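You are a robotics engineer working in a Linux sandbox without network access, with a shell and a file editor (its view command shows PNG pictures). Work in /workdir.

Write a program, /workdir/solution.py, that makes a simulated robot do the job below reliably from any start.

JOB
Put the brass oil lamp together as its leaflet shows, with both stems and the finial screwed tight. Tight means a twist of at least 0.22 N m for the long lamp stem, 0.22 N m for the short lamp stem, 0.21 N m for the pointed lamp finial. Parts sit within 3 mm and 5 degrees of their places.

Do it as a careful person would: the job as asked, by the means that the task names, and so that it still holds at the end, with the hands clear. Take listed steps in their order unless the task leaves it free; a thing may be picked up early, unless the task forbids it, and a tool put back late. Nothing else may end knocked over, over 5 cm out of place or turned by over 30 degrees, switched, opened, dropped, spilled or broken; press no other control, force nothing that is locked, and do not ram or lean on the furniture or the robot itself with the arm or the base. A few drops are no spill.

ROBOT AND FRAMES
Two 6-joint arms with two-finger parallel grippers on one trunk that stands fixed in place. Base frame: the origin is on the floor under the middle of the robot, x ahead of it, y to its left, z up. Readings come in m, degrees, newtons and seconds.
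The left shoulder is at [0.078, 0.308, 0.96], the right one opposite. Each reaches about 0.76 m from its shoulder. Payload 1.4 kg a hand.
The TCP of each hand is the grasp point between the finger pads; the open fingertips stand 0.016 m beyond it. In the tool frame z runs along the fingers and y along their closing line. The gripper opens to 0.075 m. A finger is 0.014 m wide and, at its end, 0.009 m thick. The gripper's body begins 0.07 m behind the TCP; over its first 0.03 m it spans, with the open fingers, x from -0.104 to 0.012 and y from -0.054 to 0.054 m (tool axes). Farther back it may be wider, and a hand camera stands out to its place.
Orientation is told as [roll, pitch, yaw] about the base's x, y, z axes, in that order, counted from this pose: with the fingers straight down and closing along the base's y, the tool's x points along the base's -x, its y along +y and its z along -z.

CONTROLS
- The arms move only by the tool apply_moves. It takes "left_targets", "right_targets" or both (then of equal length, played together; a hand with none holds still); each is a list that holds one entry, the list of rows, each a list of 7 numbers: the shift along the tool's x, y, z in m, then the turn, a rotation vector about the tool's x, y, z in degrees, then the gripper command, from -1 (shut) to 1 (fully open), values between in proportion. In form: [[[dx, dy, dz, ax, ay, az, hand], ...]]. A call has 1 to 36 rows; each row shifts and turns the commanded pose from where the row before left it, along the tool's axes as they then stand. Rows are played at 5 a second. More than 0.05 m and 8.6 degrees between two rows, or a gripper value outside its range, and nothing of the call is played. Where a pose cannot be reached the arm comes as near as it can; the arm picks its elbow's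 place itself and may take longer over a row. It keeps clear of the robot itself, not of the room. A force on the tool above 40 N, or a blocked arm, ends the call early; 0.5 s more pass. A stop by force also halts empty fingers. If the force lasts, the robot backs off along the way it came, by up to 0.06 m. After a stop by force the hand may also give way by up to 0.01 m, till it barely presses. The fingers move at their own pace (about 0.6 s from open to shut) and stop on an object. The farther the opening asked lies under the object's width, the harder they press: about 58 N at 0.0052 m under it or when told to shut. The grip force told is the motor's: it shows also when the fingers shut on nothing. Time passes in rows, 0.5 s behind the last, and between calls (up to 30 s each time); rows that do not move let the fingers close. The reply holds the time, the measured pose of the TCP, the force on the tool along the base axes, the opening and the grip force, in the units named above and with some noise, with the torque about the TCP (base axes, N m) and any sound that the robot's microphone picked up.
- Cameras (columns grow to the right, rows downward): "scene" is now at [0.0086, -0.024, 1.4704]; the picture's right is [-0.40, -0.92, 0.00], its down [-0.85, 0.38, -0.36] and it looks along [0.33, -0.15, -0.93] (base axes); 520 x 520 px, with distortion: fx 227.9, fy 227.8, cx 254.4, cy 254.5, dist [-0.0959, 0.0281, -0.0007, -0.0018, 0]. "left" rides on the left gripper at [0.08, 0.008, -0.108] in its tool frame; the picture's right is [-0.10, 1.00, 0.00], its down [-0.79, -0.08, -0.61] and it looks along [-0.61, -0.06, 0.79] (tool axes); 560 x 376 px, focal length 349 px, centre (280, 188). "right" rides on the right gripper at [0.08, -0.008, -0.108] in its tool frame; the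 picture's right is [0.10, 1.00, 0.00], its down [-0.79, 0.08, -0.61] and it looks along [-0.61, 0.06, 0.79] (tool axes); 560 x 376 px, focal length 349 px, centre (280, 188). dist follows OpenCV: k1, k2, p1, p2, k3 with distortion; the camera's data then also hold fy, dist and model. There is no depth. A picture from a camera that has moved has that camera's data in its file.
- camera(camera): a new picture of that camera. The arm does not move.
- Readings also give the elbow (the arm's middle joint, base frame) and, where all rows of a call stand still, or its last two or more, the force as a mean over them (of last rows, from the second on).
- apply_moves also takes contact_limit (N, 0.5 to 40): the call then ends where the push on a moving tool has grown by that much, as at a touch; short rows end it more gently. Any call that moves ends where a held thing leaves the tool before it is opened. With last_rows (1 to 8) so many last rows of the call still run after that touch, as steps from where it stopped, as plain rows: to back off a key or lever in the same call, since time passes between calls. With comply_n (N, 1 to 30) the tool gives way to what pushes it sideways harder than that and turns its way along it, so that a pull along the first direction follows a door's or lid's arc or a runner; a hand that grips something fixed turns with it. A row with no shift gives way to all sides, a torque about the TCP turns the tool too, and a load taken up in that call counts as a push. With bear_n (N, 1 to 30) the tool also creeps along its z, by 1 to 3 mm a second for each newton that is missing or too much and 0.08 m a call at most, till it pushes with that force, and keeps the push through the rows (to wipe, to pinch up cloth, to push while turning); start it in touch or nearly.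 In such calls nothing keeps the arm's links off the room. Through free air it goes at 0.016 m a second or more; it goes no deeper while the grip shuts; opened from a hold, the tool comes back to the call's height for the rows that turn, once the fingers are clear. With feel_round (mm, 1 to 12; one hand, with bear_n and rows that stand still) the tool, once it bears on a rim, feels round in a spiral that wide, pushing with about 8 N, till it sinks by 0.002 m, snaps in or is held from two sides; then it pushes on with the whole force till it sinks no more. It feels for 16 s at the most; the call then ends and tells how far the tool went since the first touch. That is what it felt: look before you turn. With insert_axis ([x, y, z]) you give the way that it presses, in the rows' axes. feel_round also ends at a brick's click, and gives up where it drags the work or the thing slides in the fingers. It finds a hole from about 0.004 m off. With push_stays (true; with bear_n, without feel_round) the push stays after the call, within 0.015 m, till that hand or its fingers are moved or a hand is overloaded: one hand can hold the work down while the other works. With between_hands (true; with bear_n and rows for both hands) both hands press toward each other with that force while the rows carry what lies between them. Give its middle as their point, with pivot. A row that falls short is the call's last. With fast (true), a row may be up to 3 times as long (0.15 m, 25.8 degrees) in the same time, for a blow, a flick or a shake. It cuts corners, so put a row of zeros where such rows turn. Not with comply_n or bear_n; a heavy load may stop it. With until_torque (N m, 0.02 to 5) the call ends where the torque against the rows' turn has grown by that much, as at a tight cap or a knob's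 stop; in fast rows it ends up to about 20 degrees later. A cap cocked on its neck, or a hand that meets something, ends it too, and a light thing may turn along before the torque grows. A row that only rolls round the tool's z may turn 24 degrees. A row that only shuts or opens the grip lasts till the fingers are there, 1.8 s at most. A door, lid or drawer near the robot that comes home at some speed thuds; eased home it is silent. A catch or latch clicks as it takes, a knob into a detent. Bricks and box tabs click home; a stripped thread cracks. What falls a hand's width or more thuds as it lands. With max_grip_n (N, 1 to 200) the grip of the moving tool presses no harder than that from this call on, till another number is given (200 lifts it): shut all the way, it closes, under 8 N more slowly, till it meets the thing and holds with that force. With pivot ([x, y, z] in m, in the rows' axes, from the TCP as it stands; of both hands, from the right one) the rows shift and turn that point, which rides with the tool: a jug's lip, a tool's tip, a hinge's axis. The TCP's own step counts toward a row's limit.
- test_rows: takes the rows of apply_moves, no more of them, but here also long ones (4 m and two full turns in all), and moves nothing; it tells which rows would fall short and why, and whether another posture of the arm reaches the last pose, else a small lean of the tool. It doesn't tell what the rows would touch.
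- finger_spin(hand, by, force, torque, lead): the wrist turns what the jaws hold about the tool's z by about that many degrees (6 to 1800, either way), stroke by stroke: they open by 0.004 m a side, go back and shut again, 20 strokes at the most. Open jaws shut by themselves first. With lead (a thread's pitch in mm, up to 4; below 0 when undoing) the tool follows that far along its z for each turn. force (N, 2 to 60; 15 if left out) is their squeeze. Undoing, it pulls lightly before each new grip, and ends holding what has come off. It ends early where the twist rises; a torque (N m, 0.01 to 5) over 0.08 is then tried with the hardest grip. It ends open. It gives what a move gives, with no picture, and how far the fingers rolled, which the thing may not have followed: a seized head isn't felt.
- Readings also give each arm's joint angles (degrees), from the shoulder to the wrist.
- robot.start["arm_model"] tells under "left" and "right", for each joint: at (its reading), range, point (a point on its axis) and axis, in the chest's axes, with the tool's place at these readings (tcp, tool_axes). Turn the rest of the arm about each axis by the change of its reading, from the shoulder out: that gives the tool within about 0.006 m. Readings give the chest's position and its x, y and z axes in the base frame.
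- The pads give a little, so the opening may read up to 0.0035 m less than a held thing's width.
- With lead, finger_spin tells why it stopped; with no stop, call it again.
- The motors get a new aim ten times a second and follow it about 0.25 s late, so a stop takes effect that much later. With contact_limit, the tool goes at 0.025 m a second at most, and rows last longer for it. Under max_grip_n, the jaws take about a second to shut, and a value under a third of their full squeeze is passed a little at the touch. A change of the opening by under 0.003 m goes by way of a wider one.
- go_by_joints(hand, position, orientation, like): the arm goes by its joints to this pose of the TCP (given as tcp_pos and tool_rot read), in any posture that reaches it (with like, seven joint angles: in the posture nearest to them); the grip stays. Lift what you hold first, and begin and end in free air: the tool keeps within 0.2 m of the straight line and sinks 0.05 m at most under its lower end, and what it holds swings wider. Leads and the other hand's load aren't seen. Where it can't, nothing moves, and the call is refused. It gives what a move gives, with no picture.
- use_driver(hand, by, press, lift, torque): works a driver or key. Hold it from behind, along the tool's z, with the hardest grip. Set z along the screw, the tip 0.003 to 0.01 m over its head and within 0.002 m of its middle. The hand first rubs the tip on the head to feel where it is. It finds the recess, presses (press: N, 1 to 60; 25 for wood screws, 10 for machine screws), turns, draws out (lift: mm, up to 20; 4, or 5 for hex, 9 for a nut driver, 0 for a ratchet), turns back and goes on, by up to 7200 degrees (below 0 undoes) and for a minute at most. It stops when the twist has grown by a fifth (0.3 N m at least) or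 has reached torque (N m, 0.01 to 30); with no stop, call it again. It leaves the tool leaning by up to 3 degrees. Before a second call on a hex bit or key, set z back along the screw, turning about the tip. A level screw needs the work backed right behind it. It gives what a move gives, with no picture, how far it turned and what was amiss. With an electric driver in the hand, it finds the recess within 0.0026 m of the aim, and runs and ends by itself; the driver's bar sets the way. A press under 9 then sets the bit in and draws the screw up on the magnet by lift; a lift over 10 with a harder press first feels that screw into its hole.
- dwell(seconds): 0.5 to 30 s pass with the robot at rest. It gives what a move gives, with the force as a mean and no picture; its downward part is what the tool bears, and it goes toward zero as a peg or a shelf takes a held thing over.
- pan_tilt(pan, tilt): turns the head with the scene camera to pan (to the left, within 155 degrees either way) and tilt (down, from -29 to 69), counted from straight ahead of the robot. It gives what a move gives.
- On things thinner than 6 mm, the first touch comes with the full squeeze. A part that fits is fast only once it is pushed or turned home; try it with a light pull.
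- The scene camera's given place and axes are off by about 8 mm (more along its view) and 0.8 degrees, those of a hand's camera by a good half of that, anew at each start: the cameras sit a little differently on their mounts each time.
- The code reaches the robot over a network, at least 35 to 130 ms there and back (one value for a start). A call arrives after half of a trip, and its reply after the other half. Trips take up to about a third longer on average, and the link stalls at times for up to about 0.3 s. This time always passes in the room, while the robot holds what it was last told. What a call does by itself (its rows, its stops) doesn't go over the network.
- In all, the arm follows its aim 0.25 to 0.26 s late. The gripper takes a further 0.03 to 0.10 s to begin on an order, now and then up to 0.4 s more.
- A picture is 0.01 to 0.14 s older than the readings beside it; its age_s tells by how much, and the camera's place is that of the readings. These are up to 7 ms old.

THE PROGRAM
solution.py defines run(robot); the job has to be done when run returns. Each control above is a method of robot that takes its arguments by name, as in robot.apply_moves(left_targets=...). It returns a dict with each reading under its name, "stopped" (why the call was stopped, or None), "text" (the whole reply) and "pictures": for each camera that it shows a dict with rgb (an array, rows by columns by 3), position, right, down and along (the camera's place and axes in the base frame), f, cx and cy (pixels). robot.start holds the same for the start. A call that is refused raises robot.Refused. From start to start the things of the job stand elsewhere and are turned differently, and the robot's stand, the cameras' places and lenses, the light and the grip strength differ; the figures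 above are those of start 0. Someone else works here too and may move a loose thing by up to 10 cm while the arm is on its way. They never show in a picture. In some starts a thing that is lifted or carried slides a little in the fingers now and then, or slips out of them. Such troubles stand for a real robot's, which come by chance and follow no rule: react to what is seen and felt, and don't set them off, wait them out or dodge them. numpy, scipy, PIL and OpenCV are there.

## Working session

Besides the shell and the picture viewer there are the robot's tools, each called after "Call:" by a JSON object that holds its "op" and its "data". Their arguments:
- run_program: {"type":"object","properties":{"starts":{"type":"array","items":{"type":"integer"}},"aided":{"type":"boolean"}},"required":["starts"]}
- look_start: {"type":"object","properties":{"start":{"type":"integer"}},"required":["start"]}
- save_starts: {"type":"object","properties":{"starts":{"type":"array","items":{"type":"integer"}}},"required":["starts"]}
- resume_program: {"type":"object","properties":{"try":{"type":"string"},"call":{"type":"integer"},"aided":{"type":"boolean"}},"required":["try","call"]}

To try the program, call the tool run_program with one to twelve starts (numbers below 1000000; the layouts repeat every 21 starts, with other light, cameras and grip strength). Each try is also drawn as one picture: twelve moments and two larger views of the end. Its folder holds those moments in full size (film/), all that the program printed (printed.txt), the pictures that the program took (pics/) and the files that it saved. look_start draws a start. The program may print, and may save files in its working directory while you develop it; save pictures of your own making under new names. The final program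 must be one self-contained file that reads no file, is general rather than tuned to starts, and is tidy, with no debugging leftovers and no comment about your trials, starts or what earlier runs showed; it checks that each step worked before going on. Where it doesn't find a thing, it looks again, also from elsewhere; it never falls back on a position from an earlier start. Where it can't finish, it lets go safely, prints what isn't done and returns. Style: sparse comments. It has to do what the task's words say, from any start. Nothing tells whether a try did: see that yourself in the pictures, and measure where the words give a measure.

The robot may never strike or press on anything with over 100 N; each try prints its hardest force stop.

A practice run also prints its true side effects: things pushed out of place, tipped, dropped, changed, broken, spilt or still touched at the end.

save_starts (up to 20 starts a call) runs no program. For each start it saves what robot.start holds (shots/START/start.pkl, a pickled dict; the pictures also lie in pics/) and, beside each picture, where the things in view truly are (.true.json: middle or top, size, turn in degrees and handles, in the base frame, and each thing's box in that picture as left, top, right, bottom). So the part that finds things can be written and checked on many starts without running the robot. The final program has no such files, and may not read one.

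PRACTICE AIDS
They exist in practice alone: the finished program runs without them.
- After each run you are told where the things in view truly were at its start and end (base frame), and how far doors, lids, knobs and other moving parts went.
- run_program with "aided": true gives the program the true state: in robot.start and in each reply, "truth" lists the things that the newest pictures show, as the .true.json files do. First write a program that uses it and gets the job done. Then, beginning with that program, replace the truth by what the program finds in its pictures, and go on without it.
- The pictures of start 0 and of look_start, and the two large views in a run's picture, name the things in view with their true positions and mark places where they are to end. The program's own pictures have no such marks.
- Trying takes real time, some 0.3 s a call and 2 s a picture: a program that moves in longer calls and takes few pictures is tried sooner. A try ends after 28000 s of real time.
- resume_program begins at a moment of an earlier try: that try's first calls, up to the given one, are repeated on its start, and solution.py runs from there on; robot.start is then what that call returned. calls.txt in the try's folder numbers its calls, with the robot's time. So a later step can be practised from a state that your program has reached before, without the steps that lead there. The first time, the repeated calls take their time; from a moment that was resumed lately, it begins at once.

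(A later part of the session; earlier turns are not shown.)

Call:
{"op": "run_program", "data": {"starts": [131,132,133,134,135,136,137,138,139,140]}}

```text
start 131: the program ran to its end; ended at 927 s after 538 calls; force stops 0; side effects: none; picture: runs/040_start131/film.png
truly, at the start (base frame, m): lamp foot middle [0.467, -0.174, 0.773], turned -124.0 degrees; round drip dish middle [0.632, -0.098, 0.744], turned -39.0 degrees; ribbed lamp bead middle [0.463, 0.127, 0.745], turned -98.0 degrees; spouted oil dish middle [0.56, -0.306, 0.745], turned -48.0 degrees; long lamp stem middle [0.339, -0.134, 0.79], turned -125.0 degrees; short lamp stem middle [0.453, -0.016, 0.777], turned 73.0 degrees; pointed lamp finial middle [0.538, 0.005, 0.762], turned -133.0 degrees; red sweet box right inner wall middle [0.256, 0.126, 0.731], turned to 0.0 degrees (shut 90.0, open 0.0); red sweet box right wall top middle [0.231, 0.151, 0.731], turned to 0.0 degrees (shut 90.0, open 0.0); red sweet box right outer wall middle [0.206, 0.176, 0.731], turned to -0.0 degrees (shut 90.0, open 0.0); red sweet box right back ear middle [0.263, 0.247, 0.731], turned to 0.0 degrees (shut 90.0, open 0.0); red sweet box middle [0.117, 0.265, 0.731], turned -45.0 degrees; red sweet box right lid wing middle [0.32, 0.319, 0.731], turned to 0.0 degrees (shut 90.0, open 0.0); red sweet box back wall middle [0.181, 0.33, 0.731], turned to -0.0 degrees (shut 90.0, open 0.0); red sweet box lid middle [0.245, 0.393, 0.731], turned to -0.0 degrees (shut 90.0, open 0.0)
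truly, at the end (base frame, m): lamp foot middle [0.467, -0.174, 0.773], turned -125.0 degrees; round drip dish middle [0.468, -0.174, 0.79], turned -40.0 degrees; ribbed lamp bead middle [0.468, -0.174, 0.897], turned -132.0 degrees; spouted oil dish middle [0.465, -0.177, 0.979], turned -35.0 degrees; long lamp stem middle [0.467, -0.174, 0.864], turned 21.0 degrees; short lamp stem middle [0.467, -0.174, 0.959], turned -148.0 degrees; pointed lamp finial middle [0.467, -0.174, 1.026], turned 155.0 degrees; red sweet box left lid wing middle [0.17, 0.469, 0.731], turned to 0.0 degrees (shut 90.0, open 0.0); red sweet box lid middle [0.245, 0.393, 0.731], turned to -0.0 degrees (shut 90.0, open 0.0); red sweet box tuck flap middle [0.306, 0.454, 0.731], turned to -0.0 degrees (shut 90.0, open 0.0); red sweet box back wall middle [0.181, 0.33, 0.731], turned to -0.0 degrees (shut 90.0, open 0.0); red sweet box right lid wing middle [0.32, 0.319, 0.731], turned to 0.0 degrees (shut 90.0, open 0.0); red sweet box middle [0.117, 0.265, 0.731], turned -45.0 degrees; fennel candy box middle [-0.042, 0.587, 0.739], turned -40.0 degrees; red sweet box right back ear middle [0.263, 0.247, 0.731], turned to 0.0 degrees (shut 90.0, open 0.0); leaflet middle [0.059, 0.773, 0.863], turned -45.0 degrees
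truly, parts that move: red sweet box right inner wall turns from 90 (shut) to 0 (open) degrees: 0 at the start, 0 to 0 on the way, 0 at the end; red sweet box right wall top turns from 90 (shut) to 0 (open) degrees: 0 at the start, 0 to 0 on the way, 0 at the end; red sweet box right outer wall turns from 90 (shut) to 0 (open) degrees: -0 at the start, -0 to -0 on the way, -0 at the end; red sweet box right back ear turns from 90 (shut) to 0 (open) degrees: 0 at the start, 0 to 0 on the way, 0 at the end; red sweet box right lid wing turns from 90 (shut) to 0 (open) degrees: 0 at the start, 0 to 0 on the way, 0 at the end; red sweet box back wall turns from 90 (shut) to 0 (open) degrees: -0 at the start, -0 to -0 on the way, -0 at the end; red sweet box lid turns from 90 (shut) to 0 (open) degrees: -0 at the start, -0 to -0 on the way, -0 at the end; red sweet box tuck flap turns from 90 (shut) to 0 (open) degrees: -0 at the start, -0 to -0 on the way, -0 at the end
The lamp is put together.

start 132: the program ran to its end; ended at 872 s after 490 calls; force stops 0; side effects: none; picture: runs/040_start132/film.png
truly, at the start (base frame, m): lamp foot middle [0.483, -0.103, 0.773], turned -126.0 degrees; round drip dish middle [0.671, -0.162, 0.744], turned -50.0 degrees; ribbed lamp bead middle [0.494, 0.088, 0.745], turned -156.0 degrees; spouted oil dish middle [0.578, -0.305, 0.745], turned -77.0 degrees; long lamp stem middle [0.307, -0.054, 0.79], turned 43.0 degrees; short lamp stem middle [0.418, -0.002, 0.777], turned 156.0 degrees; pointed lamp finial middle [0.343, -0.128, 0.762], turned -64.0 degrees; red sweet box right inner wall middle [0.256, 0.126, 0.731], turned to 0.0 degrees (shut 90.0, open 0.0); red sweet box right wall top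 middle [0.231, 0.151, 0.731], turned to 0.0 degrees (shut 90.0, open 0.0); red sweet box right outer wall middle [0.206, 0.176, 0.731], turned to -0.0 degrees (shut 90.0, open 0.0); red sweet box right back ear middle [0.263, 0.247, 0.731], turned to 0.0 degrees (shut 90.0, open 0.0); red sweet box right lid wing middle [0.32, 0.319, 0.731], turned to 0.0 degrees (shut 90.0, open 0.0); red sweet box middle [0.117, 0.265, 0.731], turned -45.0 degrees; red sweet box back wall middle [0.181, 0.33, 0.731], turned to -0.0 degrees (shut 90.0, open 0.0); red sweet box lid middle [0.245, 0.393, 0.731], turned to -0.0 degrees (shut 90.0, open 0.0); leaflet middle [0.71, 0.137, 0.863], turned -45.0 degrees
truly, at the end (base frame, m): lamp foot middle [0.483, -0.103, 0.773], turned -126.0 degrees; round drip dish middle [0.484, -0.103, 0.79], turned -38.0 degrees; ribbed lamp bead middle [0.483, -0.103, 0.897], turned -156.0 degrees; spouted oil dish middle [0.48, -0.105, 0.979], turned -51.0 degrees; long lamp stem middle [0.483, -0.103, 0.864], turned -178.0 degrees; short lamp stem middle [0.483, -0.103, 0.959], turned -48.0 degrees; pointed lamp finial middle [0.483, -0.103, 1.026], turned -95.0 degrees; red sweet box left lid wing middle [0.17, 0.469, 0.731], turned to 0.0 degrees (shut 90.0, open 0.0); red sweet box lid middle [0.245, 0.393, 0.731], turned to -0.0 degrees (shut 90.0, open 0.0); red sweet box tuck flap middle [0.306, 0.454, 0.731], turned to -0.0 degrees (shut 90.0, open 0.0); red sweet box back wall middle [0.181, 0.33, 0.731], turned to -0.0 degrees (shut 90.0, open 0.0); fennel candy box middle [-0.042, 0.587, 0.739], turned -40.0 degrees; leaflet middle [0.059, 0.773, 0.863], turned -45.0 degrees; red sweet box right lid wing middle [0.32, 0.319, 0.731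], turned to 0.0 degrees (shut 90.0, open 0.0); red sweet box middle [0.117, 0.265, 0.731], turned -45.0 degrees; red sweet box right back ear middle [0.263, 0.247, 0.731], turned to 0.0 degrees (shut 90.0, open 0.0)
truly, parts that move: red sweet box right inner wall turns from 90 (shut) to 0 (open) degrees: 0 at the start, 0 to 0 on the way, 0 at the end; red sweet box right wall top turns from 90 (shut) to 0 (open) degrees: 0 at the start, 0 to 0 on the way, 0 at the end; red sweet box right outer wall turns from 90 (shut) to 0 (open) degrees: -0 at the start, -0 to -0 on the way, -0 at the end; red sweet box right back ear turns from 90 (shut) to 0 (open) degrees: 0 at the start, 0 to 0 on the way, 0 at the end; red sweet box right lid wing turns from 90 (shut) to 0 (open) degrees: 0 at the start, 0 to 0 on the way, 0 at the end; red sweet box back wall turns from 90 (shut) to 0 (open) degrees: -0 at the start, -0 to -0 on the way, -0 at the end; red sweet box lid turns from 90 (shut) to 0 (open) degrees: -0 at the start, -0 to -0 on the way, -0 at the end; red sweet box tuck flap turns from 90 (shut) to 0 (open) degrees: -0 at the start, -0 to -0 on the way, -0 at the end
The lamp is put together.

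start 133: the program ran to its end; ended at 943 s after 550 calls; force stops 0; side effects: none; picture: runs/040_start133/film.png
truly, at the start (base frame, m): lamp foot middle [0.467, 0.007, 0.773], turned -45.0 degrees; round drip dish middle [0.655, -0.037, 0.744], turned -43.0 degrees; ribbed lamp bead middle [0.357, 0.224, 0.745], turned -21.0 degrees; spouted oil dish middle [0.533, -0.145, 0.745], turned -2.0 degrees; long lamp stem middle [0.34, 0.024, 0.79], turned -28.0 degrees; short lamp stem middle [0.548, 0.116, 0.777], turned -85.0 degrees; pointed lamp finial middle [0.43, 0.271, 0.762], turned 147.0 degrees; red sweet box right inner wall middle [0.256, 0.267, 0.731], turned to 0.0 degrees (shut 90.0, open 0.0); red sweet box right wall top middle [0.231, 0.292, 0.731], turned to 0.0 degrees (shut 90.0, open 0.0); red sweet box right outer wall middle [0.206, 0.318, 0.731], turned to -0.0 degrees (shut 90.0, open 0.0); red sweet box right back ear middle [0.263, 0.388, 0.731], turned to 0.0 degrees (shut 90.0, open 0.0); red sweet box right lid wing middle [0.32, 0.46, 0.731], turned to 0.0 degrees (shut 90.0, open 0.0); red sweet box middle [0.117, 0.407, 0.731], turned -45.0 degrees; red sweet box back wall middle [0.181, 0.471, 0.731], turned to -0.0 degrees (shut 90.0, open 0.0); leaflet middle [0.661, 0.301, 0.863], turned -41.0 degrees; red sweet box lid middle [0.245, 0.535, 0.731], turned to -0.0 degrees (shut 90.0, open 0.0)
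truly, at the end (base frame, m): lamp foot middle [0.467, 0.007, 0.773], turned -46.0 degrees; round drip dish middle [0.466, 0.007, 0.79], turned -34.0 degrees; ribbed lamp bead middle [0.467, 0.007, 0.897], turned -51.0 degrees; spouted oil dish middle [0.468, 0.003, 0.979], turned 10.0 degrees; long lamp stem middle [0.467, 0.007, 0.864], turned 120.0 degrees; short lamp stem middle [0.467, 0.007, 0.959], turned 96.0 degrees; pointed lamp finial middle [0.467, 0.007, 1.026], turned 99.0 degrees; red sweet box back wall middle [0.181, 0.471, 0.731], turned to -0.0 degrees (shut 90.0, open 0.0); red sweet box lid middle [0.245, 0.535, 0.731], turned to -0.0 degrees (shut 90.0, open 0.0); red sweet box middle [0.117, 0.407, 0.731], turned -45.0 degrees; red sweet box left lid wing middle [0.17, 0.61, 0.731], turned to 0.0 degrees (shut 90.0, open 0.0); red sweet box right back ear middle [0.263, 0.388, 0.731], turned to 0.0 degrees (shut 90.0, open 0.0); red sweet box right lid wing middle [0.32, 0.46, 0.731], turned to 0.0 degrees (shut 90.0, open 0.0); red sweet box left outer wall middle [0.027, 0.496, 0.731], turned to -0.0 degrees (shut 90.0, open 0.0); red sweet box tuck flap middle [0.306, 0.596, 0.731], turned to -0.0 degrees (shut 90.0, open 0.0); red sweet box left wall top middle [0.002, 0.521, 0.731], turned to 0.0 degrees (shut 90.0, open 0.0)
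truly, parts that move: red sweet box right inner wall turns from 90 (shut) to 0 (open) degrees: 0 at the start, 0 to 0 on the way, 0 at the end; red sweet box right wall top turns from 90 (shut) to 0 (open) degrees: 0 at the start, 0 to 0 on the way, 0 at the end; red sweet box right outer wall turns from 90 (shut) to 0 (open) degrees: -0 at the start, -0 to -0 on the way, -0 at the end; red sweet box right back ear turns from 90 (shut) to 0 (open) degrees: 0 at the start, 0 to 0 on the way, 0 at the end; red sweet box right lid wing turns from 90 (shut) to 0 (open) degrees: 0 at the start, 0 to 0 on the way, 0 at the end; red sweet box back wall turns from 90 (shut) to 0 (open) degrees: -0 at the start, -0 to -0 on the way, -0 at the end; red sweet box lid turns from 90 (shut) to 0 (open) degrees: -0 at the start, -0 to -0 on the way, -0 at the end; red sweet box left back ear turns from 90 (shut) to 0 (open) degrees: 0 at the start, 0 to 0 on the way, 0 at the end
The lamp is put together.

start 134: the program ran to its end; ended at 949 s after 545 calls; force stops 0; side effects: none; picture: runs/040_start134/film.png
truly, at the start (base frame, m): lamp foot middle [0.484, -0.108, 0.773], turned -64.0 degrees; round drip dish middle [0.676, -0.035, 0.744], turned -133.0 degrees; ribbed lamp bead middle [0.597, 0.086, 0.745], turned -28.0 degrees; spouted oil dish middle [0.613, -0.219, 0.745], turned 37.0 degrees; long lamp stem middle [0.298, 0.011, 0.79], turned -11.0 degrees; short lamp stem middle [0.39, 0.006, 0.777], turned 105.0 degrees; pointed lamp finial middle [0.349, 0.058, 0.762], turned 77.0 degrees; red sweet box right inner wall middle [0.291, 0.161, 0.731], turned to 0.0 degrees (shut 90.0, open 0.0); red sweet box right wall top middle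 [0.266, 0.186, 0.731], turned to 0.0 degrees (shut 90.0, open 0.0); red sweet box right outer wall middle [0.241, 0.211, 0.731], turned to -0.0 degrees (shut 90.0, open 0.0); red sweet box right front ear middle [0.17, 0.155, 0.731], turned to -0.0 degrees (shut 90.0, open 0.0); red sweet box right back ear middle [0.298, 0.282, 0.731], turned to 0.0 degrees (shut 90.0, open 0.0); red sweet box right lid wing middle [0.356, 0.354, 0.731], turned to 0.0 degrees (shut 90.0, open 0.0); red sweet box middle [0.152, 0.301, 0.731], turned -45.0 degrees; red sweet box back wall middle [0.217, 0.365, 0.731], turned to -0.0 degrees (shut 90.0, open 0.0); red sweet box lid middle [0.28, 0.429, 0.731], turned to -0.0 degrees (shut 90.0, open 0.0)
truly, at the end (base frame, m): lamp foot middle [0.484, -0.108, 0.773], turned -64.0 degrees; round drip dish middle [0.484, -0.108, 0.79], turned -147.0 degrees; ribbed lamp bead middle [0.484, -0.108, 0.897], turned -95.0 degrees; spouted oil dish middle [0.487, -0.111, 0.979], turned 46.0 degrees; long lamp stem middle [0.484, -0.108, 0.864], turned 123.0 degrees; short lamp stem middle [0.484, -0.108, 0.959], turned -117.0 degrees; pointed lamp finial middle [0.484, -0.108, 1.026], turned 6.0 degrees; red sweet box left lid wing middle [0.206, 0.504, 0.731], turned to 0.0 degrees (shut 90.0, open 0.0); red sweet box lid middle [0.28, 0.429, 0.731], turned to -0.0 degrees (shut 90.0, open 0.0); red sweet box back wall middle [0.217, 0.365, 0.731], turned to -0.0 degrees (shut 90.0, open 0.0); red sweet box tuck flap middle [0.341, 0.49, 0.731], turned to -0.0 degrees (shut 90.0, open 0.0); red sweet box middle [0.152, 0.301, 0.731], turned -45.0 degrees; red sweet box right lid wing middle [0.356, 0.354, 0.731], turned to 0.0 degrees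 (shut 90.0, open 0.0); red sweet box right back ear middle [0.298, 0.282, 0.731], turned to 0.0 degrees (shut 90.0, open 0.0); leaflet middle [0.094, 0.809, 0.863], turned -45.0 degrees; red sweet box right outer wall middle [0.241, 0.211, 0.731], turned to -0.0 degrees (shut 90.0, open 0.0)
truly, parts that move: red sweet box right inner wall turns from 90 (shut) to 0 (open) degrees: 0 at the start, 0 to 0 on the way, 0 at the end; red sweet box right wall top turns from 90 (shut) to 0 (open) degrees: 0 at the start, 0 to 0 on the way, 0 at the end; red sweet box right outer wall turns from 90 (shut) to 0 (open) degrees: -0 at the start, -0 to -0 on the way, -0 at the end; red sweet box right front ear turns from 90 (shut) to 0 (open) degrees: -0 at the start, -0 to -0 on the way, -0 at the end; red sweet box right back ear turns from 90 (shut) to 0 (open) degrees: 0 at the start, 0 to 0 on the way, 0 at the end; red sweet box right lid wing turns from 90 (shut) to 0 (open) degrees: 0 at the start, 0 to 0 on the way, 0 at the end; red sweet box back wall turns from 90 (shut) to 0 (open) degrees: -0 at the start, -0 to -0 on the way, -0 at the end; red sweet box lid turns from 90 (shut) to 0 (open) degrees: -0 at the start, -0 to -0 on the way, -0 at the end
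The lamp is put together.

start 135: the program ran to its end; ended at 870 s after 516 calls; force stops 0; side effects: none; picture: runs/040_start135/film.png
truly, at the start (base frame, m): lamp foot middle [0.464, -0.186, 0.773], turned 45.0 degrees; round drip dish middle [0.694, -0.151, 0.744], turned 80.0 degrees; ribbed lamp bead middle [0.504, -0.048, 0.745], turned -64.0 degrees; spouted oil dish middle [0.576, -0.291, 0.745], turned -60.0 degrees; long lamp stem middle [0.44, 0.113, 0.79], turned -11.0 degrees; short lamp stem middle [0.379, -0.05, 0.777], turned -163.0 degrees; pointed lamp finial middle [0.56, -0.092, 0.762], turned -28.0 degrees; red sweet box right inner wall middle [0.256, 0.126, 0.731], turned to 0.0 degrees (shut 90.0, open 0.0); red sweet box right wall top middle [0.231, 0.151, 0.731], turned to 0.0 degrees (shut 90.0, open 0.0); red sweet box right outer wall middle [0.206, 0.176, 0.731], turned to -0.0 degrees (shut 90.0, open 0.0); red sweet box right back ear middle [0.263, 0.247, 0.731], turned to 0.0 degrees (shut 90.0, open 0.0); red sweet box middle [0.117, 0.265, 0.731], turned -45.0 degrees; red sweet box right lid wing middle [0.32, 0.319, 0.731], turned to 0.0 degrees (shut 90.0, open 0.0); red sweet box back wall middle [0.181, 0.33, 0.731], turned to -0.0 degrees (shut 90.0, open 0.0); red sweet box lid middle [0.245, 0.394, 0.731], turned to -0.0 degrees (shut 90.0, open 0.0)
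truly, at the end (base frame, m): lamp foot middle [0.464, -0.186, 0.773], turned 45.0 degrees; round drip dish middle [0.464, -0.186, 0.79], turned 87.0 degrees; ribbed lamp bead middle [0.464, -0.186, 0.897], turned -72.0 degrees; spouted oil dish middle [0.462, -0.19, 0.979], turned -29.0 degrees; long lamp stem middle [0.464, -0.186, 0.864], turned 121.0 degrees; short lamp stem middle [0.464, -0.186, 0.959], turned -21.0 degrees; pointed lamp finial middle [0.464, -0.186, 1.026], turned 9.0 degrees; red sweet box left lid wing middle [0.17, 0.469, 0.731], turned to 0.0 degrees (shut 90.0, open 0.0); red sweet box lid middle [0.245, 0.394, 0.731], turned to -0.0 degrees (shut 90.0, open 0.0); red sweet box tuck flap middle [0.306, 0.454, 0.731], turned to -0.0 degrees (shut 90.0, open 0.0); red sweet box back wall middle [0.181, 0.33, 0.731], turned to -0.0 degrees (shut 90.0, open 0.0); red sweet box right lid wing middle [0.32, 0.319, 0.731], turned to 0.0 degrees (shut 90.0, open 0.0); red sweet box middle [0.117, 0.265, 0.731], turned -45.0 degrees; fennel candy box middle [-0.043, 0.587, 0.739], turned -40.0 degrees; leaflet middle [0.059, 0.773, 0.863], turned -45.0 degrees; red sweet box right back ear middle [0.263, 0.247, 0.731], turned to 0.0 degrees (shut 90.0, open 0.0)
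truly, parts that move: red sweet box right inner wall turns from 90 (shut) to 0 (open) degrees: 0 at the start, 0 to 0 on the way, 0 at the end; red sweet box right wall top turns from 90 (shut) to 0 (open) degrees: 0 at the start, 0 to 0 on the way, 0 at the end; red sweet box right outer wall turns from 90 (shut) to 0 (open) degrees: -0 at the start, -0 to -0 on the way, -0 at the end; red sweet box right back ear turns from 90 (shut) to 0 (open) degrees: 0 at the start, 0 to 0 on the way, 0 at the end; red sweet box right lid wing turns from 90 (shut) to 0 (open) degrees: 0 at the start, 0 to 0 on the way, 0 at the end; red sweet box back wall turns from 90 (shut) to 0 (open) degrees: -0 at the start, -0 to -0 on the way, -0 at the end; red sweet box lid turns from 90 (shut) to 0 (open) degrees: -0 at the start, -0 to -0 on the way, -0 at the end; red sweet box tuck flap turns from 90 (shut) to 0 (open) degrees: -0 at the start, -0 to -0 on the way, -0 at the end
The lamp is put together.

start 136: the program ran to its end; ended at 905 s after 517 calls; force stops 0; side effects: none; picture: runs/040_start136/film.png
truly, at the start (base frame, m): lamp foot middle [0.466, -0.058, 0.773], turned -47.0 degrees; round drip dish middle [0.649, -0.115, 0.744], turned -33.0 degrees; ribbed lamp bead middle [0.367, -0.131, 0.745], turned 29.0 degrees; spouted oil dish middle [0.613, -0.302, 0.745], turned 43.0 degrees; long lamp stem middle [0.562, -0.212, 0.79], turned 26.0 degrees; short lamp stem middle [0.414, 0.113, 0.777], turned 42.0 degrees; pointed lamp finial middle [0.39, 0.027, 0.762], turned -80.0 degrees; red sweet box tuck flap middle [0.306, 0.454, 0.731], turned to -0.0 degrees (shut 90.0, open 0.0); red sweet box lid middle [0.245, 0.393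, 0.731], turned to -0.0 degrees (shut 90.0, open 0.0); red sweet box right lid wing middle [0.32, 0.319, 0.731], turned to 0.0 degrees (shut 90.0, open 0.0); red sweet box left lid wing middle [0.17, 0.469, 0.731], turned to 0.0 degrees (shut 90.0, open 0.0); red sweet box back wall middle [0.181, 0.33, 0.731], turned to -0.0 degrees (shut 90.0, open 0.0); red sweet box right back ear middle [0.263, 0.247, 0.731], turned to 0.0 degrees (shut 90.0, open 0.0); red sweet box middle [0.117, 0.265, 0.731], turned -45.0 degrees; red sweet box right outer wall middle [0.206, 0.176, 0.731], turned to -0.0 degrees (shut 90.0, open 0.0); red sweet box right wall top middle [0.231, 0.151, 0.731], turned to 0.0 degrees (shut 90.0, open 0.0)
truly, at the end (base frame, m): lamp foot middle [0.466, -0.058, 0.773], turned -47.0 degrees; round drip dish middle [0.466, -0.058, 0.79], turned -20.0 degrees; ribbed lamp bead middle [0.466, -0.058, 0.897], turned 26.0 degrees; spouted oil dish middle [0.47, -0.059, 0.979], turned 69.0 degrees; long lamp stem middle [0.466, -0.058, 0.864], turned -149.0 degrees; short lamp stem middle [0.466, -0.058, 0.959], turned -177.0 degrees; pointed lamp finial middle [0.466, -0.058, 1.026], turned -65.0 degrees; red sweet box left lid wing middle [0.17, 0.469, 0.731], turned to 0.0 degrees (shut 90.0, open 0.0); red sweet box lid middle [0.245, 0.393, 0.731], turned to -0.0 degrees (shut 90.0, open 0.0); red sweet box tuck flap middle [0.306, 0.454, 0.731], turned to -0.0 degrees (shut 90.0, open 0.0); red sweet box back wall middle [0.181, 0.33, 0.731], turned to -0.0 degrees (shut 90.0, open 0.0); red sweet box right lid wing middle [0.32, 0.319, 0.731], turned to 0.0 degrees (shut 90.0, open 0.0); red sweet box middle [0.117, 0.265, 0.731], turned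 -45.0 degrees; fennel candy box middle [-0.042, 0.587, 0.739], turned -40.0 degrees; red sweet box right back ear middle [0.263, 0.247, 0.731], turned to 0.0 degrees (shut 90.0, open 0.0); leaflet middle [0.059, 0.773, 0.863], turned -45.0 degrees
truly, parts that move: red sweet box tuck flap turns from 90 (shut) to 0 (open) degrees: -0 at the start, -0 to -0 on the way, -0 at the end; red sweet box lid turns from 90 (shut) to 0 (open) degrees: -0 at the start, -0 to -0 on the way, -0 at the end; red sweet box right lid wing turns from 90 (shut) to 0 (open) degrees: 0 at the start, 0 to 0 on the way, 0 at the end; red sweet box left lid wing turns from 90 (shut) to 0 (open) degrees: 0 at the start, 0 to 0 on the way, 0 at the end; red sweet box back wall turns from 90 (shut) to 0 (open) degrees: -0 at the start, -0 to -0 on the way, -0 at the end; red sweet box right back ear turns from 90 (shut) to 0 (open) degrees: 0 at the start, 0 to 0 on the way, 0 at the end; red sweet box right outer wall turns from 90 (shut) to 0 (open) degrees: -0 at the start, -0 to -0 on the way, -0 at the end; red sweet box right wall top turns from 90 (shut) to 0 (open) degrees: 0 at the start, 0 to 0 on the way, 0 at the end
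The lamp is put together.

start 137: the program ran to its end; ended at 944 s after 523 calls; force stops 0; side effects: none; picture: runs/040_start137/film.png
truly, at the start (base frame, m): lamp foot middle [0.459, -0.011, 0.773], turned -179.0 degrees; round drip dish middle [0.732, -0.054, 0.744], turned -46.0 degrees; ribbed lamp bead middle [0.362, 0.094, 0.745], turned 30.0 degrees; spouted oil dish middle [0.638, -0.168, 0.745], turned -148.0 degrees; long lamp stem middle [0.503, 0.208, 0.79], turned -178.0 degrees; short lamp stem middle [0.583, 0.125, 0.777], turned -22.0 degrees; pointed lamp finial middle [0.512, -0.157, 0.762], turned -39.0 degrees; red sweet box back wall middle [0.217, 0.436, 0.731], turned to -0.0 degrees (shut 90.0, open 0.0); red sweet box lid middle [0.28, 0.5, 0.731], turned to -0.0 degrees (shut 90.0, open 0.0); red sweet box right lid wing middle [0.356, 0.425, 0.731], turned to 0.0 degrees (shut 90.0, open 0.0); red sweet box left lid wing middle [0.206, 0.575, 0.731], turned to 0.0 degrees (shut 90.0, open 0.0); red sweet box right back ear middle [0.298, 0.353, 0.731], turned to 0.0 degrees (shut 90.0, open 0.0); red sweet box tuck flap middle [0.341, 0.561, 0.731], turned to -0.0 degrees (shut 90.0, open 0.0); red sweet box middle [0.152, 0.371, 0.731], turned -45.0 degrees; red sweet box right outer wall middle [0.241, 0.282, 0.731], turned to -0.0 degrees (shut 90.0, open 0.0); red sweet box right wall top middle [0.266, 0.257, 0.731], turned to 0.0 degrees (shut 90.0, open 0.0)
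truly, at the end (base frame, m): lamp foot middle [0.459, -0.011, 0.773], turned -179.0 degrees; round drip dish middle [0.459, -0.011, 0.79], turned -34.0 degrees; ribbed lamp bead middle [0.459, -0.011, 0.897], turned 21.0 degrees; spouted oil dish middle [0.456, -0.008, 0.979], turned -128.0 degrees; long lamp stem middle [0.459, -0.011, 0.864], turned -42.0 degrees; short lamp stem middle [0.459, -0.011, 0.959], turned 117.0 degrees; pointed lamp finial middle [0.459, -0.011, 1.026], turned -44.0 degrees; red sweet box back wall middle [0.217, 0.436, 0.731], turned to -0.0 degrees (shut 90.0, open 0.0); red sweet box left lid wing middle [0.206, 0.575, 0.731], turned to 0.0 degrees (shut 90.0, open 0.0); red sweet box lid middle [0.28, 0.5, 0.731], turned to -0.0 degrees (shut 90.0, open 0.0); red sweet box middle [0.152, 0.371, 0.731], turned -45.0 degrees; red sweet box left inner wall middle [0.013, 0.511, 0.731], turned to 0.0 degrees (shut 90.0, open 0.0); red sweet box tuck flap middle [0.341, 0.561, 0.731], turned to -0.0 degrees (shut 90.0, open 0.0); red sweet box right back ear middle [0.298, 0.353, 0.731], turned to 0.0 degrees (shut 90.0, open 0.0); red sweet box right lid wing middle [0.356, 0.425, 0.731], turned to 0.0 degrees (shut 90.0, open 0.0); red sweet box right outer wall middle [0.241, 0.282, 0.731], turned to -0.0 degrees (shut 90.0, open 0.0)
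truly, parts that move: red sweet box back wall turns from 90 (shut) to 0 (open) degrees: -0 at the start, -0 to -0 on the way, -0 at the end; red sweet box lid turns from 90 (shut) to 0 (open) degrees: -0 at the start, -0 to -0 on the way, -0 at the end; red sweet box right lid wing turns from 90 (shut) to 0 (open) degrees: 0 at the start, 0 to 0 on the way, 0 at the end; red sweet box left lid wing turns from 90 (shut) to 0 (open) degrees: 0 at the start, 0 to 0 on the way, 0 at the end; red sweet box right back ear turns from 90 (shut) to 0 (open) degrees: 0 at the start, 0 to 0 on the way, 0 at the end; red sweet box tuck flap turns from 90 (shut) to 0 (open) degrees: -0 at the start, -0 to -0 on the way, -0 at the end; red sweet box right outer wall turns from 90 (shut) to 0 (open) degrees: -0 at the start, -0 to -0 on the way, -0 at the end; red sweet box right wall top turns from 90 (shut) to 0 (open) degrees: 0 at the start, 0 to 0 on the way, 0 at the end
The lamp is put together.

start 138: the program ran to its end; ended at 1045 s after 618 calls; force stops 0; side effects: none; picture: runs/040_start138/film.png
truly, at the start (base frame, m): lamp foot middle [0.485, -0.175, 0.773], turned -41.0 degrees; round drip dish middle [0.692, -0.136, 0.744], turned 49.0 degrees; ribbed lamp bead middle [0.402, 0.071, 0.745], turned -141.0 degrees; spouted oil dish middle [0.588, -0.293, 0.745], turned -24.0 degrees; long lamp stem middle [0.338, 0.02, 0.79], turned 7.0 degrees; short lamp stem middle [0.357, -0.082, 0.777], turned -122.0 degrees; pointed lamp finial middle [0.539, 0.008, 0.762], turned 101.0 degrees; red sweet box right wall top middle [0.266, 0.115, 0.731], turned to 0.0 degrees (shut 90.0, open 0.0); red sweet box right inner wall middle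 [0.291, 0.09, 0.731], turned to 0.0 degrees (shut 90.0, open 0.0); red sweet box right outer wall middle [0.241, 0.141, 0.731], turned to -0.0 degrees (shut 90.0, open 0.0); red sweet box right front ear middle [0.17, 0.084, 0.731], turned to -0.0 degrees (shut 90.0, open 0.0); red sweet box right back ear middle [0.298, 0.211, 0.731], turned to 0.0 degrees (shut 90.0, open 0.0); red sweet box middle [0.152, 0.23, 0.731], turned -45.0 degrees; red sweet box back wall middle [0.217, 0.295, 0.731], turned to -0.0 degrees (shut 90.0, open 0.0); red sweet box right lid wing middle [0.356, 0.283, 0.731], turned to 0.0 degrees (shut 90.0, open 0.0); red sweet box lid middle [0.28, 0.358, 0.731], turned to -0.0 degrees (shut 90.0, open 0.0)
truly, at the end (base frame, m): lamp foot middle [0.485, -0.175, 0.773], turned -42.0 degrees; round drip dish middle [0.485, -0.175, 0.79], turned 40.0 degrees; ribbed lamp bead middle [0.485, -0.175, 0.897], turned -179.0 degrees; spouted oil dish middle [0.484, -0.179, 0.979], turned -10.0 degrees; long lamp stem middle [0.485, -0.175, 0.864], turned 142.0 degrees; short lamp stem middle [0.485, -0.175, 0.959], turned 14.0 degrees; pointed lamp finial middle [0.485, -0.175, 1.026], turned 152.0 degrees; red sweet box left lid wing middle [0.206, 0.434, 0.731], turned to 0.0 degrees (shut 90.0, open 0.0); red sweet box lid middle [0.28, 0.358, 0.731], turned to -0.0 degrees (shut 90.0, open 0.0); red sweet box tuck flap middle [0.341, 0.419, 0.731], turned to -0.0 degrees (shut 90.0, open 0.0); leaflet middle [0.095, 0.738, 0.863], turned -45.0 degrees; fennel candy box middle [-0.007, 0.552, 0.739], turned -40.0 degrees; red sweet box back wall middle [0.217, 0.295, 0.731], turned to -0.0 degrees (shut 90.0, open 0.0); coconut fudge bar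 middle [-0.078, 0.481, 0.738], turned -44.0 degrees; red sweet box middle [0.152, 0.23, 0.731], turned -45.0 degrees; red sweet box right lid wing middle [0.356, 0.283, 0.731], turned to 0.0 degrees (shut 90.0, open 0.0)
truly, parts that move: red sweet box right wall top turns from 90 (shut) to 0 (open) degrees: 0 at the start, 0 to 0 on the way, 0 at the end; red sweet box right inner wall turns from 90 (shut) to 0 (open) degrees: 0 at the start, 0 to 0 on the way, 0 at the end; red sweet box right outer wall turns from 90 (shut) to 0 (open) degrees: -0 at the start, -0 to -0 on the way, -0 at the end; red sweet box right front ear turns from 90 (shut) to 0 (open) degrees: -0 at the start, -0 to -0 on the way, -0 at the end; red sweet box right back ear turns from 90 (shut) to 0 (open) degrees: 0 at the start, 0 to 0 on the way, 0 at the end; red sweet box back wall turns from 90 (shut) to 0 (open) degrees: -0 at the start, -0 to -0 on the way, -0 at the end; red sweet box right lid wing turns from 90 (shut) to 0 (open) degrees: 0 at the start, 0 to 0 on the way, 0 at the end; red sweet box lid turns from 90 (shut) to 0 (open) degrees: -0 at the start, -0 to -0 on the way, -0 at the end
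The lamp is put together.

start 139: the program ran to its end; ended at 871 s after 500 calls; force stops 0; side effects: none; picture: runs/040_start139/film.png
truly, at the start (base frame, m): lamp foot middle [0.496, -0.141, 0.773], turned 7.0 degrees; round drip dish middle [0.714, -0.104, 0.744], turned -47.0 degrees; ribbed lamp bead middle [0.543, 0.047, 0.745], turned -147.0 degrees; spouted oil dish middle [0.63, -0.251, 0.745], turned -127.0 degrees; long lamp stem middle [0.489, 0.12, 0.79], turned -50.0 degrees; short lamp stem middle [0.371, -0.002, 0.777], turned -43.0 degrees; pointed lamp finial middle [0.581, -0.019, 0.762], turned 78.0 degrees; red sweet box right inner wall middle [0.291, 0.161, 0.731], turned to 0.0 degrees (shut 90.0, open 0.0); red sweet box right wall top middle [0.266, 0.186, 0.731], turned to 0.0 degrees (shut 90.0, open 0.0); red sweet box right outer wall middle [0.241, 0.211, 0.731], turned to -0.0 degrees (shut 90.0, open 0.0); red sweet box right front ear middle [0.17, 0.155, 0.731], turned to -0.0 degrees (shut 90.0, open 0.0); red sweet box right back ear middle [0.298, 0.282, 0.731], turned to 0.0 degrees (shut 90.0, open 0.0); red sweet box right lid wing middle [0.356, 0.354, 0.731], turned to 0.0 degrees (shut 90.0, open 0.0); red sweet box middle [0.152, 0.301, 0.731], turned -45.0 degrees; red sweet box back wall middle [0.217, 0.365, 0.731], turned to -0.0 degrees (shut 90.0, open 0.0); red sweet box lid middle [0.28, 0.429, 0.731], turned to -0.0 degrees (shut 90.0, open 0.0)
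truly, at the end (base frame, m): lamp foot middle [0.496, -0.141, 0.773], turned 6.0 degrees; round drip dish middle [0.497, -0.141, 0.79], turned -44.0 degrees; ribbed lamp bead middle [0.496, -0.141, 0.897], turned -161.0 degrees; spouted oil dish middle [0.491, -0.138, 0.979], turned -119.0 degrees; long lamp stem middle [0.496, -0.141, 0.864], turned 83.0 degrees; short lamp stem middle [0.496, -0.141, 0.959], turned 93.0 degrees; pointed lamp finial middle [0.496, -0.141, 1.026], turned 73.0 degrees; red sweet box left lid wing middle [0.206, 0.504, 0.731], turned to 0.0 degrees (shut 90.0, open 0.0); red sweet box lid middle [0.28, 0.429, 0.731], turned to -0.0 degrees (shut 90.0, open 0.0); red sweet box back wall middle [0.217, 0.365, 0.731], turned to -0.0 degrees (shut 90.0, open 0.0); red sweet box tuck flap middle [0.341, 0.49, 0.731], turned to -0.0 degrees (shut 90.0, open 0.0); red sweet box middle [0.152, 0.301, 0.731], turned -45.0 degrees; red sweet box right lid wing middle [0.356, 0.354, 0.731], turned to 0.0 degrees (shut 90.0, open 0.0); red sweet box right back ear middle [0.298, 0.282, 0.731], turned to 0.0 degrees (shut 90.0, open 0.0); fennel candy box middle [-0.007, 0.622, 0.739], turned -40.0 degrees; coconut fudge bar middle [-0.078, 0.552, 0.738], turned -44.0 degrees
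truly, parts that move: red sweet box right inner wall turns from 90 (shut) to 0 (open) degrees: 0 at the start, 0 to 0 on the way, 0 at the end; red sweet box right wall top turns from 90 (shut) to 0 (open) degrees: 0 at the start, 0 to 0 on the way, 0 at the end; red sweet box right outer wall turns from 90 (shut) to 0 (open) degrees: -0 at the start, -0 to -0 on the way, -0 at the end; red sweet box right front ear turns from 90 (shut) to 0 (open) degrees: -0 at the start, -0 to -0 on the way, -0 at the end; red sweet box right back ear turns from 90 (shut) to 0 (open) degrees: 0 at the start, 0 to 0 on the way, 0 at the end; red sweet box right lid wing turns from 90 (shut) to 0 (open) degrees: 0 at the start, 0 to 0 on the way, 0 at the end; red sweet box back wall turns from 90 (shut) to 0 (open) degrees: -0 at the start, -0 to -0 on the way, -0 at the end; red sweet box lid turns from 90 (shut) to 0 (open) degrees: -0 at the start, -0 to -0 on the way, -0 at the end
The lamp is put together.

start 140: the program ran to its end; ended at 941 s after 540 calls; force stops 0; side effects: none; picture: runs/040_start140/film.png
truly, at the start (base frame, m): lamp foot middle [0.529, -0.156, 0.773], turned -29.0 degrees; round drip dish middle [0.765, -0.137, 0.744], turned -147.0 degrees; ribbed lamp bead middle [0.566, 0.047, 0.745], turned 50.0 degrees; spouted oil dish middle [0.643, -0.274, 0.745], turned -56.0 degrees; long lamp stem middle [0.347, 0.007, 0.79], turned -160.0 degrees; short lamp stem middle [0.453, -0.006, 0.777], turned -37.0 degrees; pointed lamp finial middle [0.426, 0.094, 0.762], turned 119.0 degrees; red sweet box right inner wall middle [0.327, 0.126, 0.731], turned to 0.0 degrees (shut 90.0, open 0.0); red sweet box right wall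 top middle [0.302, 0.151, 0.731], turned to 0.0 degrees (shut 90.0, open 0.0); red sweet box right outer wall middle [0.276, 0.176, 0.731], turned to -0.0 degrees (shut 90.0, open 0.0); red sweet box right front ear middle [0.206, 0.119, 0.731], turned to -0.0 degrees (shut 90.0, open 0.0); red sweet box right back ear middle [0.333, 0.247, 0.731], turned to 0.0 degrees (shut 90.0, open 0.0); red sweet box middle [0.187, 0.265, 0.731], turned -45.0 degrees; red sweet box front wall middle [0.123, 0.201, 0.731], turned to 0.0 degrees (shut 90.0, open 0.0); red sweet box right lid wing middle [0.391, 0.319, 0.731], turned to 0.0 degrees (shut 90.0, open 0.0); red sweet box back wall middle [0.252, 0.33, 0.731], turned to -0.0 degrees (shut 90.0, open 0.0)
truly, at the end (base frame, m): lamp foot middle [0.529, -0.157, 0.773], turned -29.0 degrees; round drip dish middle [0.529, -0.157, 0.79], turned -112.0 degrees; ribbed lamp bead middle [0.529, -0.157, 0.897], turned 25.0 degrees; spouted oil dish middle [0.525, -0.16, 0.979], turned -46.0 degrees; long lamp stem middle [0.529, -0.157, 0.864], turned -27.0 degrees; short lamp stem middle [0.529, -0.157, 0.959], turned 109.0 degrees; pointed lamp finial middle [0.529, -0.157, 1.026], turned 71.0 degrees; red sweet box left lid wing middle [0.241, 0.469, 0.731], turned to 0.0 degrees (shut 90.0, open 0.0); red sweet box left back ear middle [0.169, 0.411, 0.731], turned to 0.0 degrees (shut 90.0, open 0.0); red sweet box lid middle [0.316, 0.393, 0.731], turned to -0.0 degrees (shut 90.0, open 0.0); red sweet box back wall middle [0.252, 0.33, 0.731], turned to -0.0 degrees (shut 90.0, open 0.0); fennel candy box middle [0.028, 0.587, 0.739], turned -40.0 degrees; red sweet box tuck flap middle [0.377, 0.454, 0.731],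 turned to -0.0 degrees (shut 90.0, open 0.0); red sweet box middle [0.187, 0.265, 0.731], turned -45.0 degrees; coconut fudge bar middle [-0.042, 0.516, 0.738], turned -44.0 degrees; leaflet middle [0.13, 0.773, 0.863], turned -45.0 degrees
truly, parts that move: red sweet box right inner wall turns from 90 (shut) to 0 (open) degrees: 0 at the start, 0 to 0 on the way, 0 at the end; red sweet box right wall top turns from 90 (shut) to 0 (open) degrees: 0 at the start, 0 to 0 on the way, 0 at the end; red sweet box right outer wall turns from 90 (shut) to 0 (open) degrees: -0 at the start, -0 to -0 on the way, -0 at the end; red sweet box right front ear turns from 90 (shut) to 0 (open) degrees: -0 at the start, -0 to -0 on the way, -0 at the end; red sweet box right back ear turns from 90 (shut) to 0 (open) degrees: 0 at the start, 0 to 0 on the way, 0 at the end; red sweet box front wall turns from 90 (shut) to 0 (open) degrees: 0 at the start, 0 to 0 on the way, 0 at the end; red sweet box right lid wing turns from 90 (shut) to 0 (open) degrees: 0 at the start, 0 to 0 on the way, 0 at the end; red sweet box back wall turns from 90 (shut) to 0 (open) degrees: -0 at the start, -0 to -0 on the way, -0 at the end
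The lamp is put together.
```

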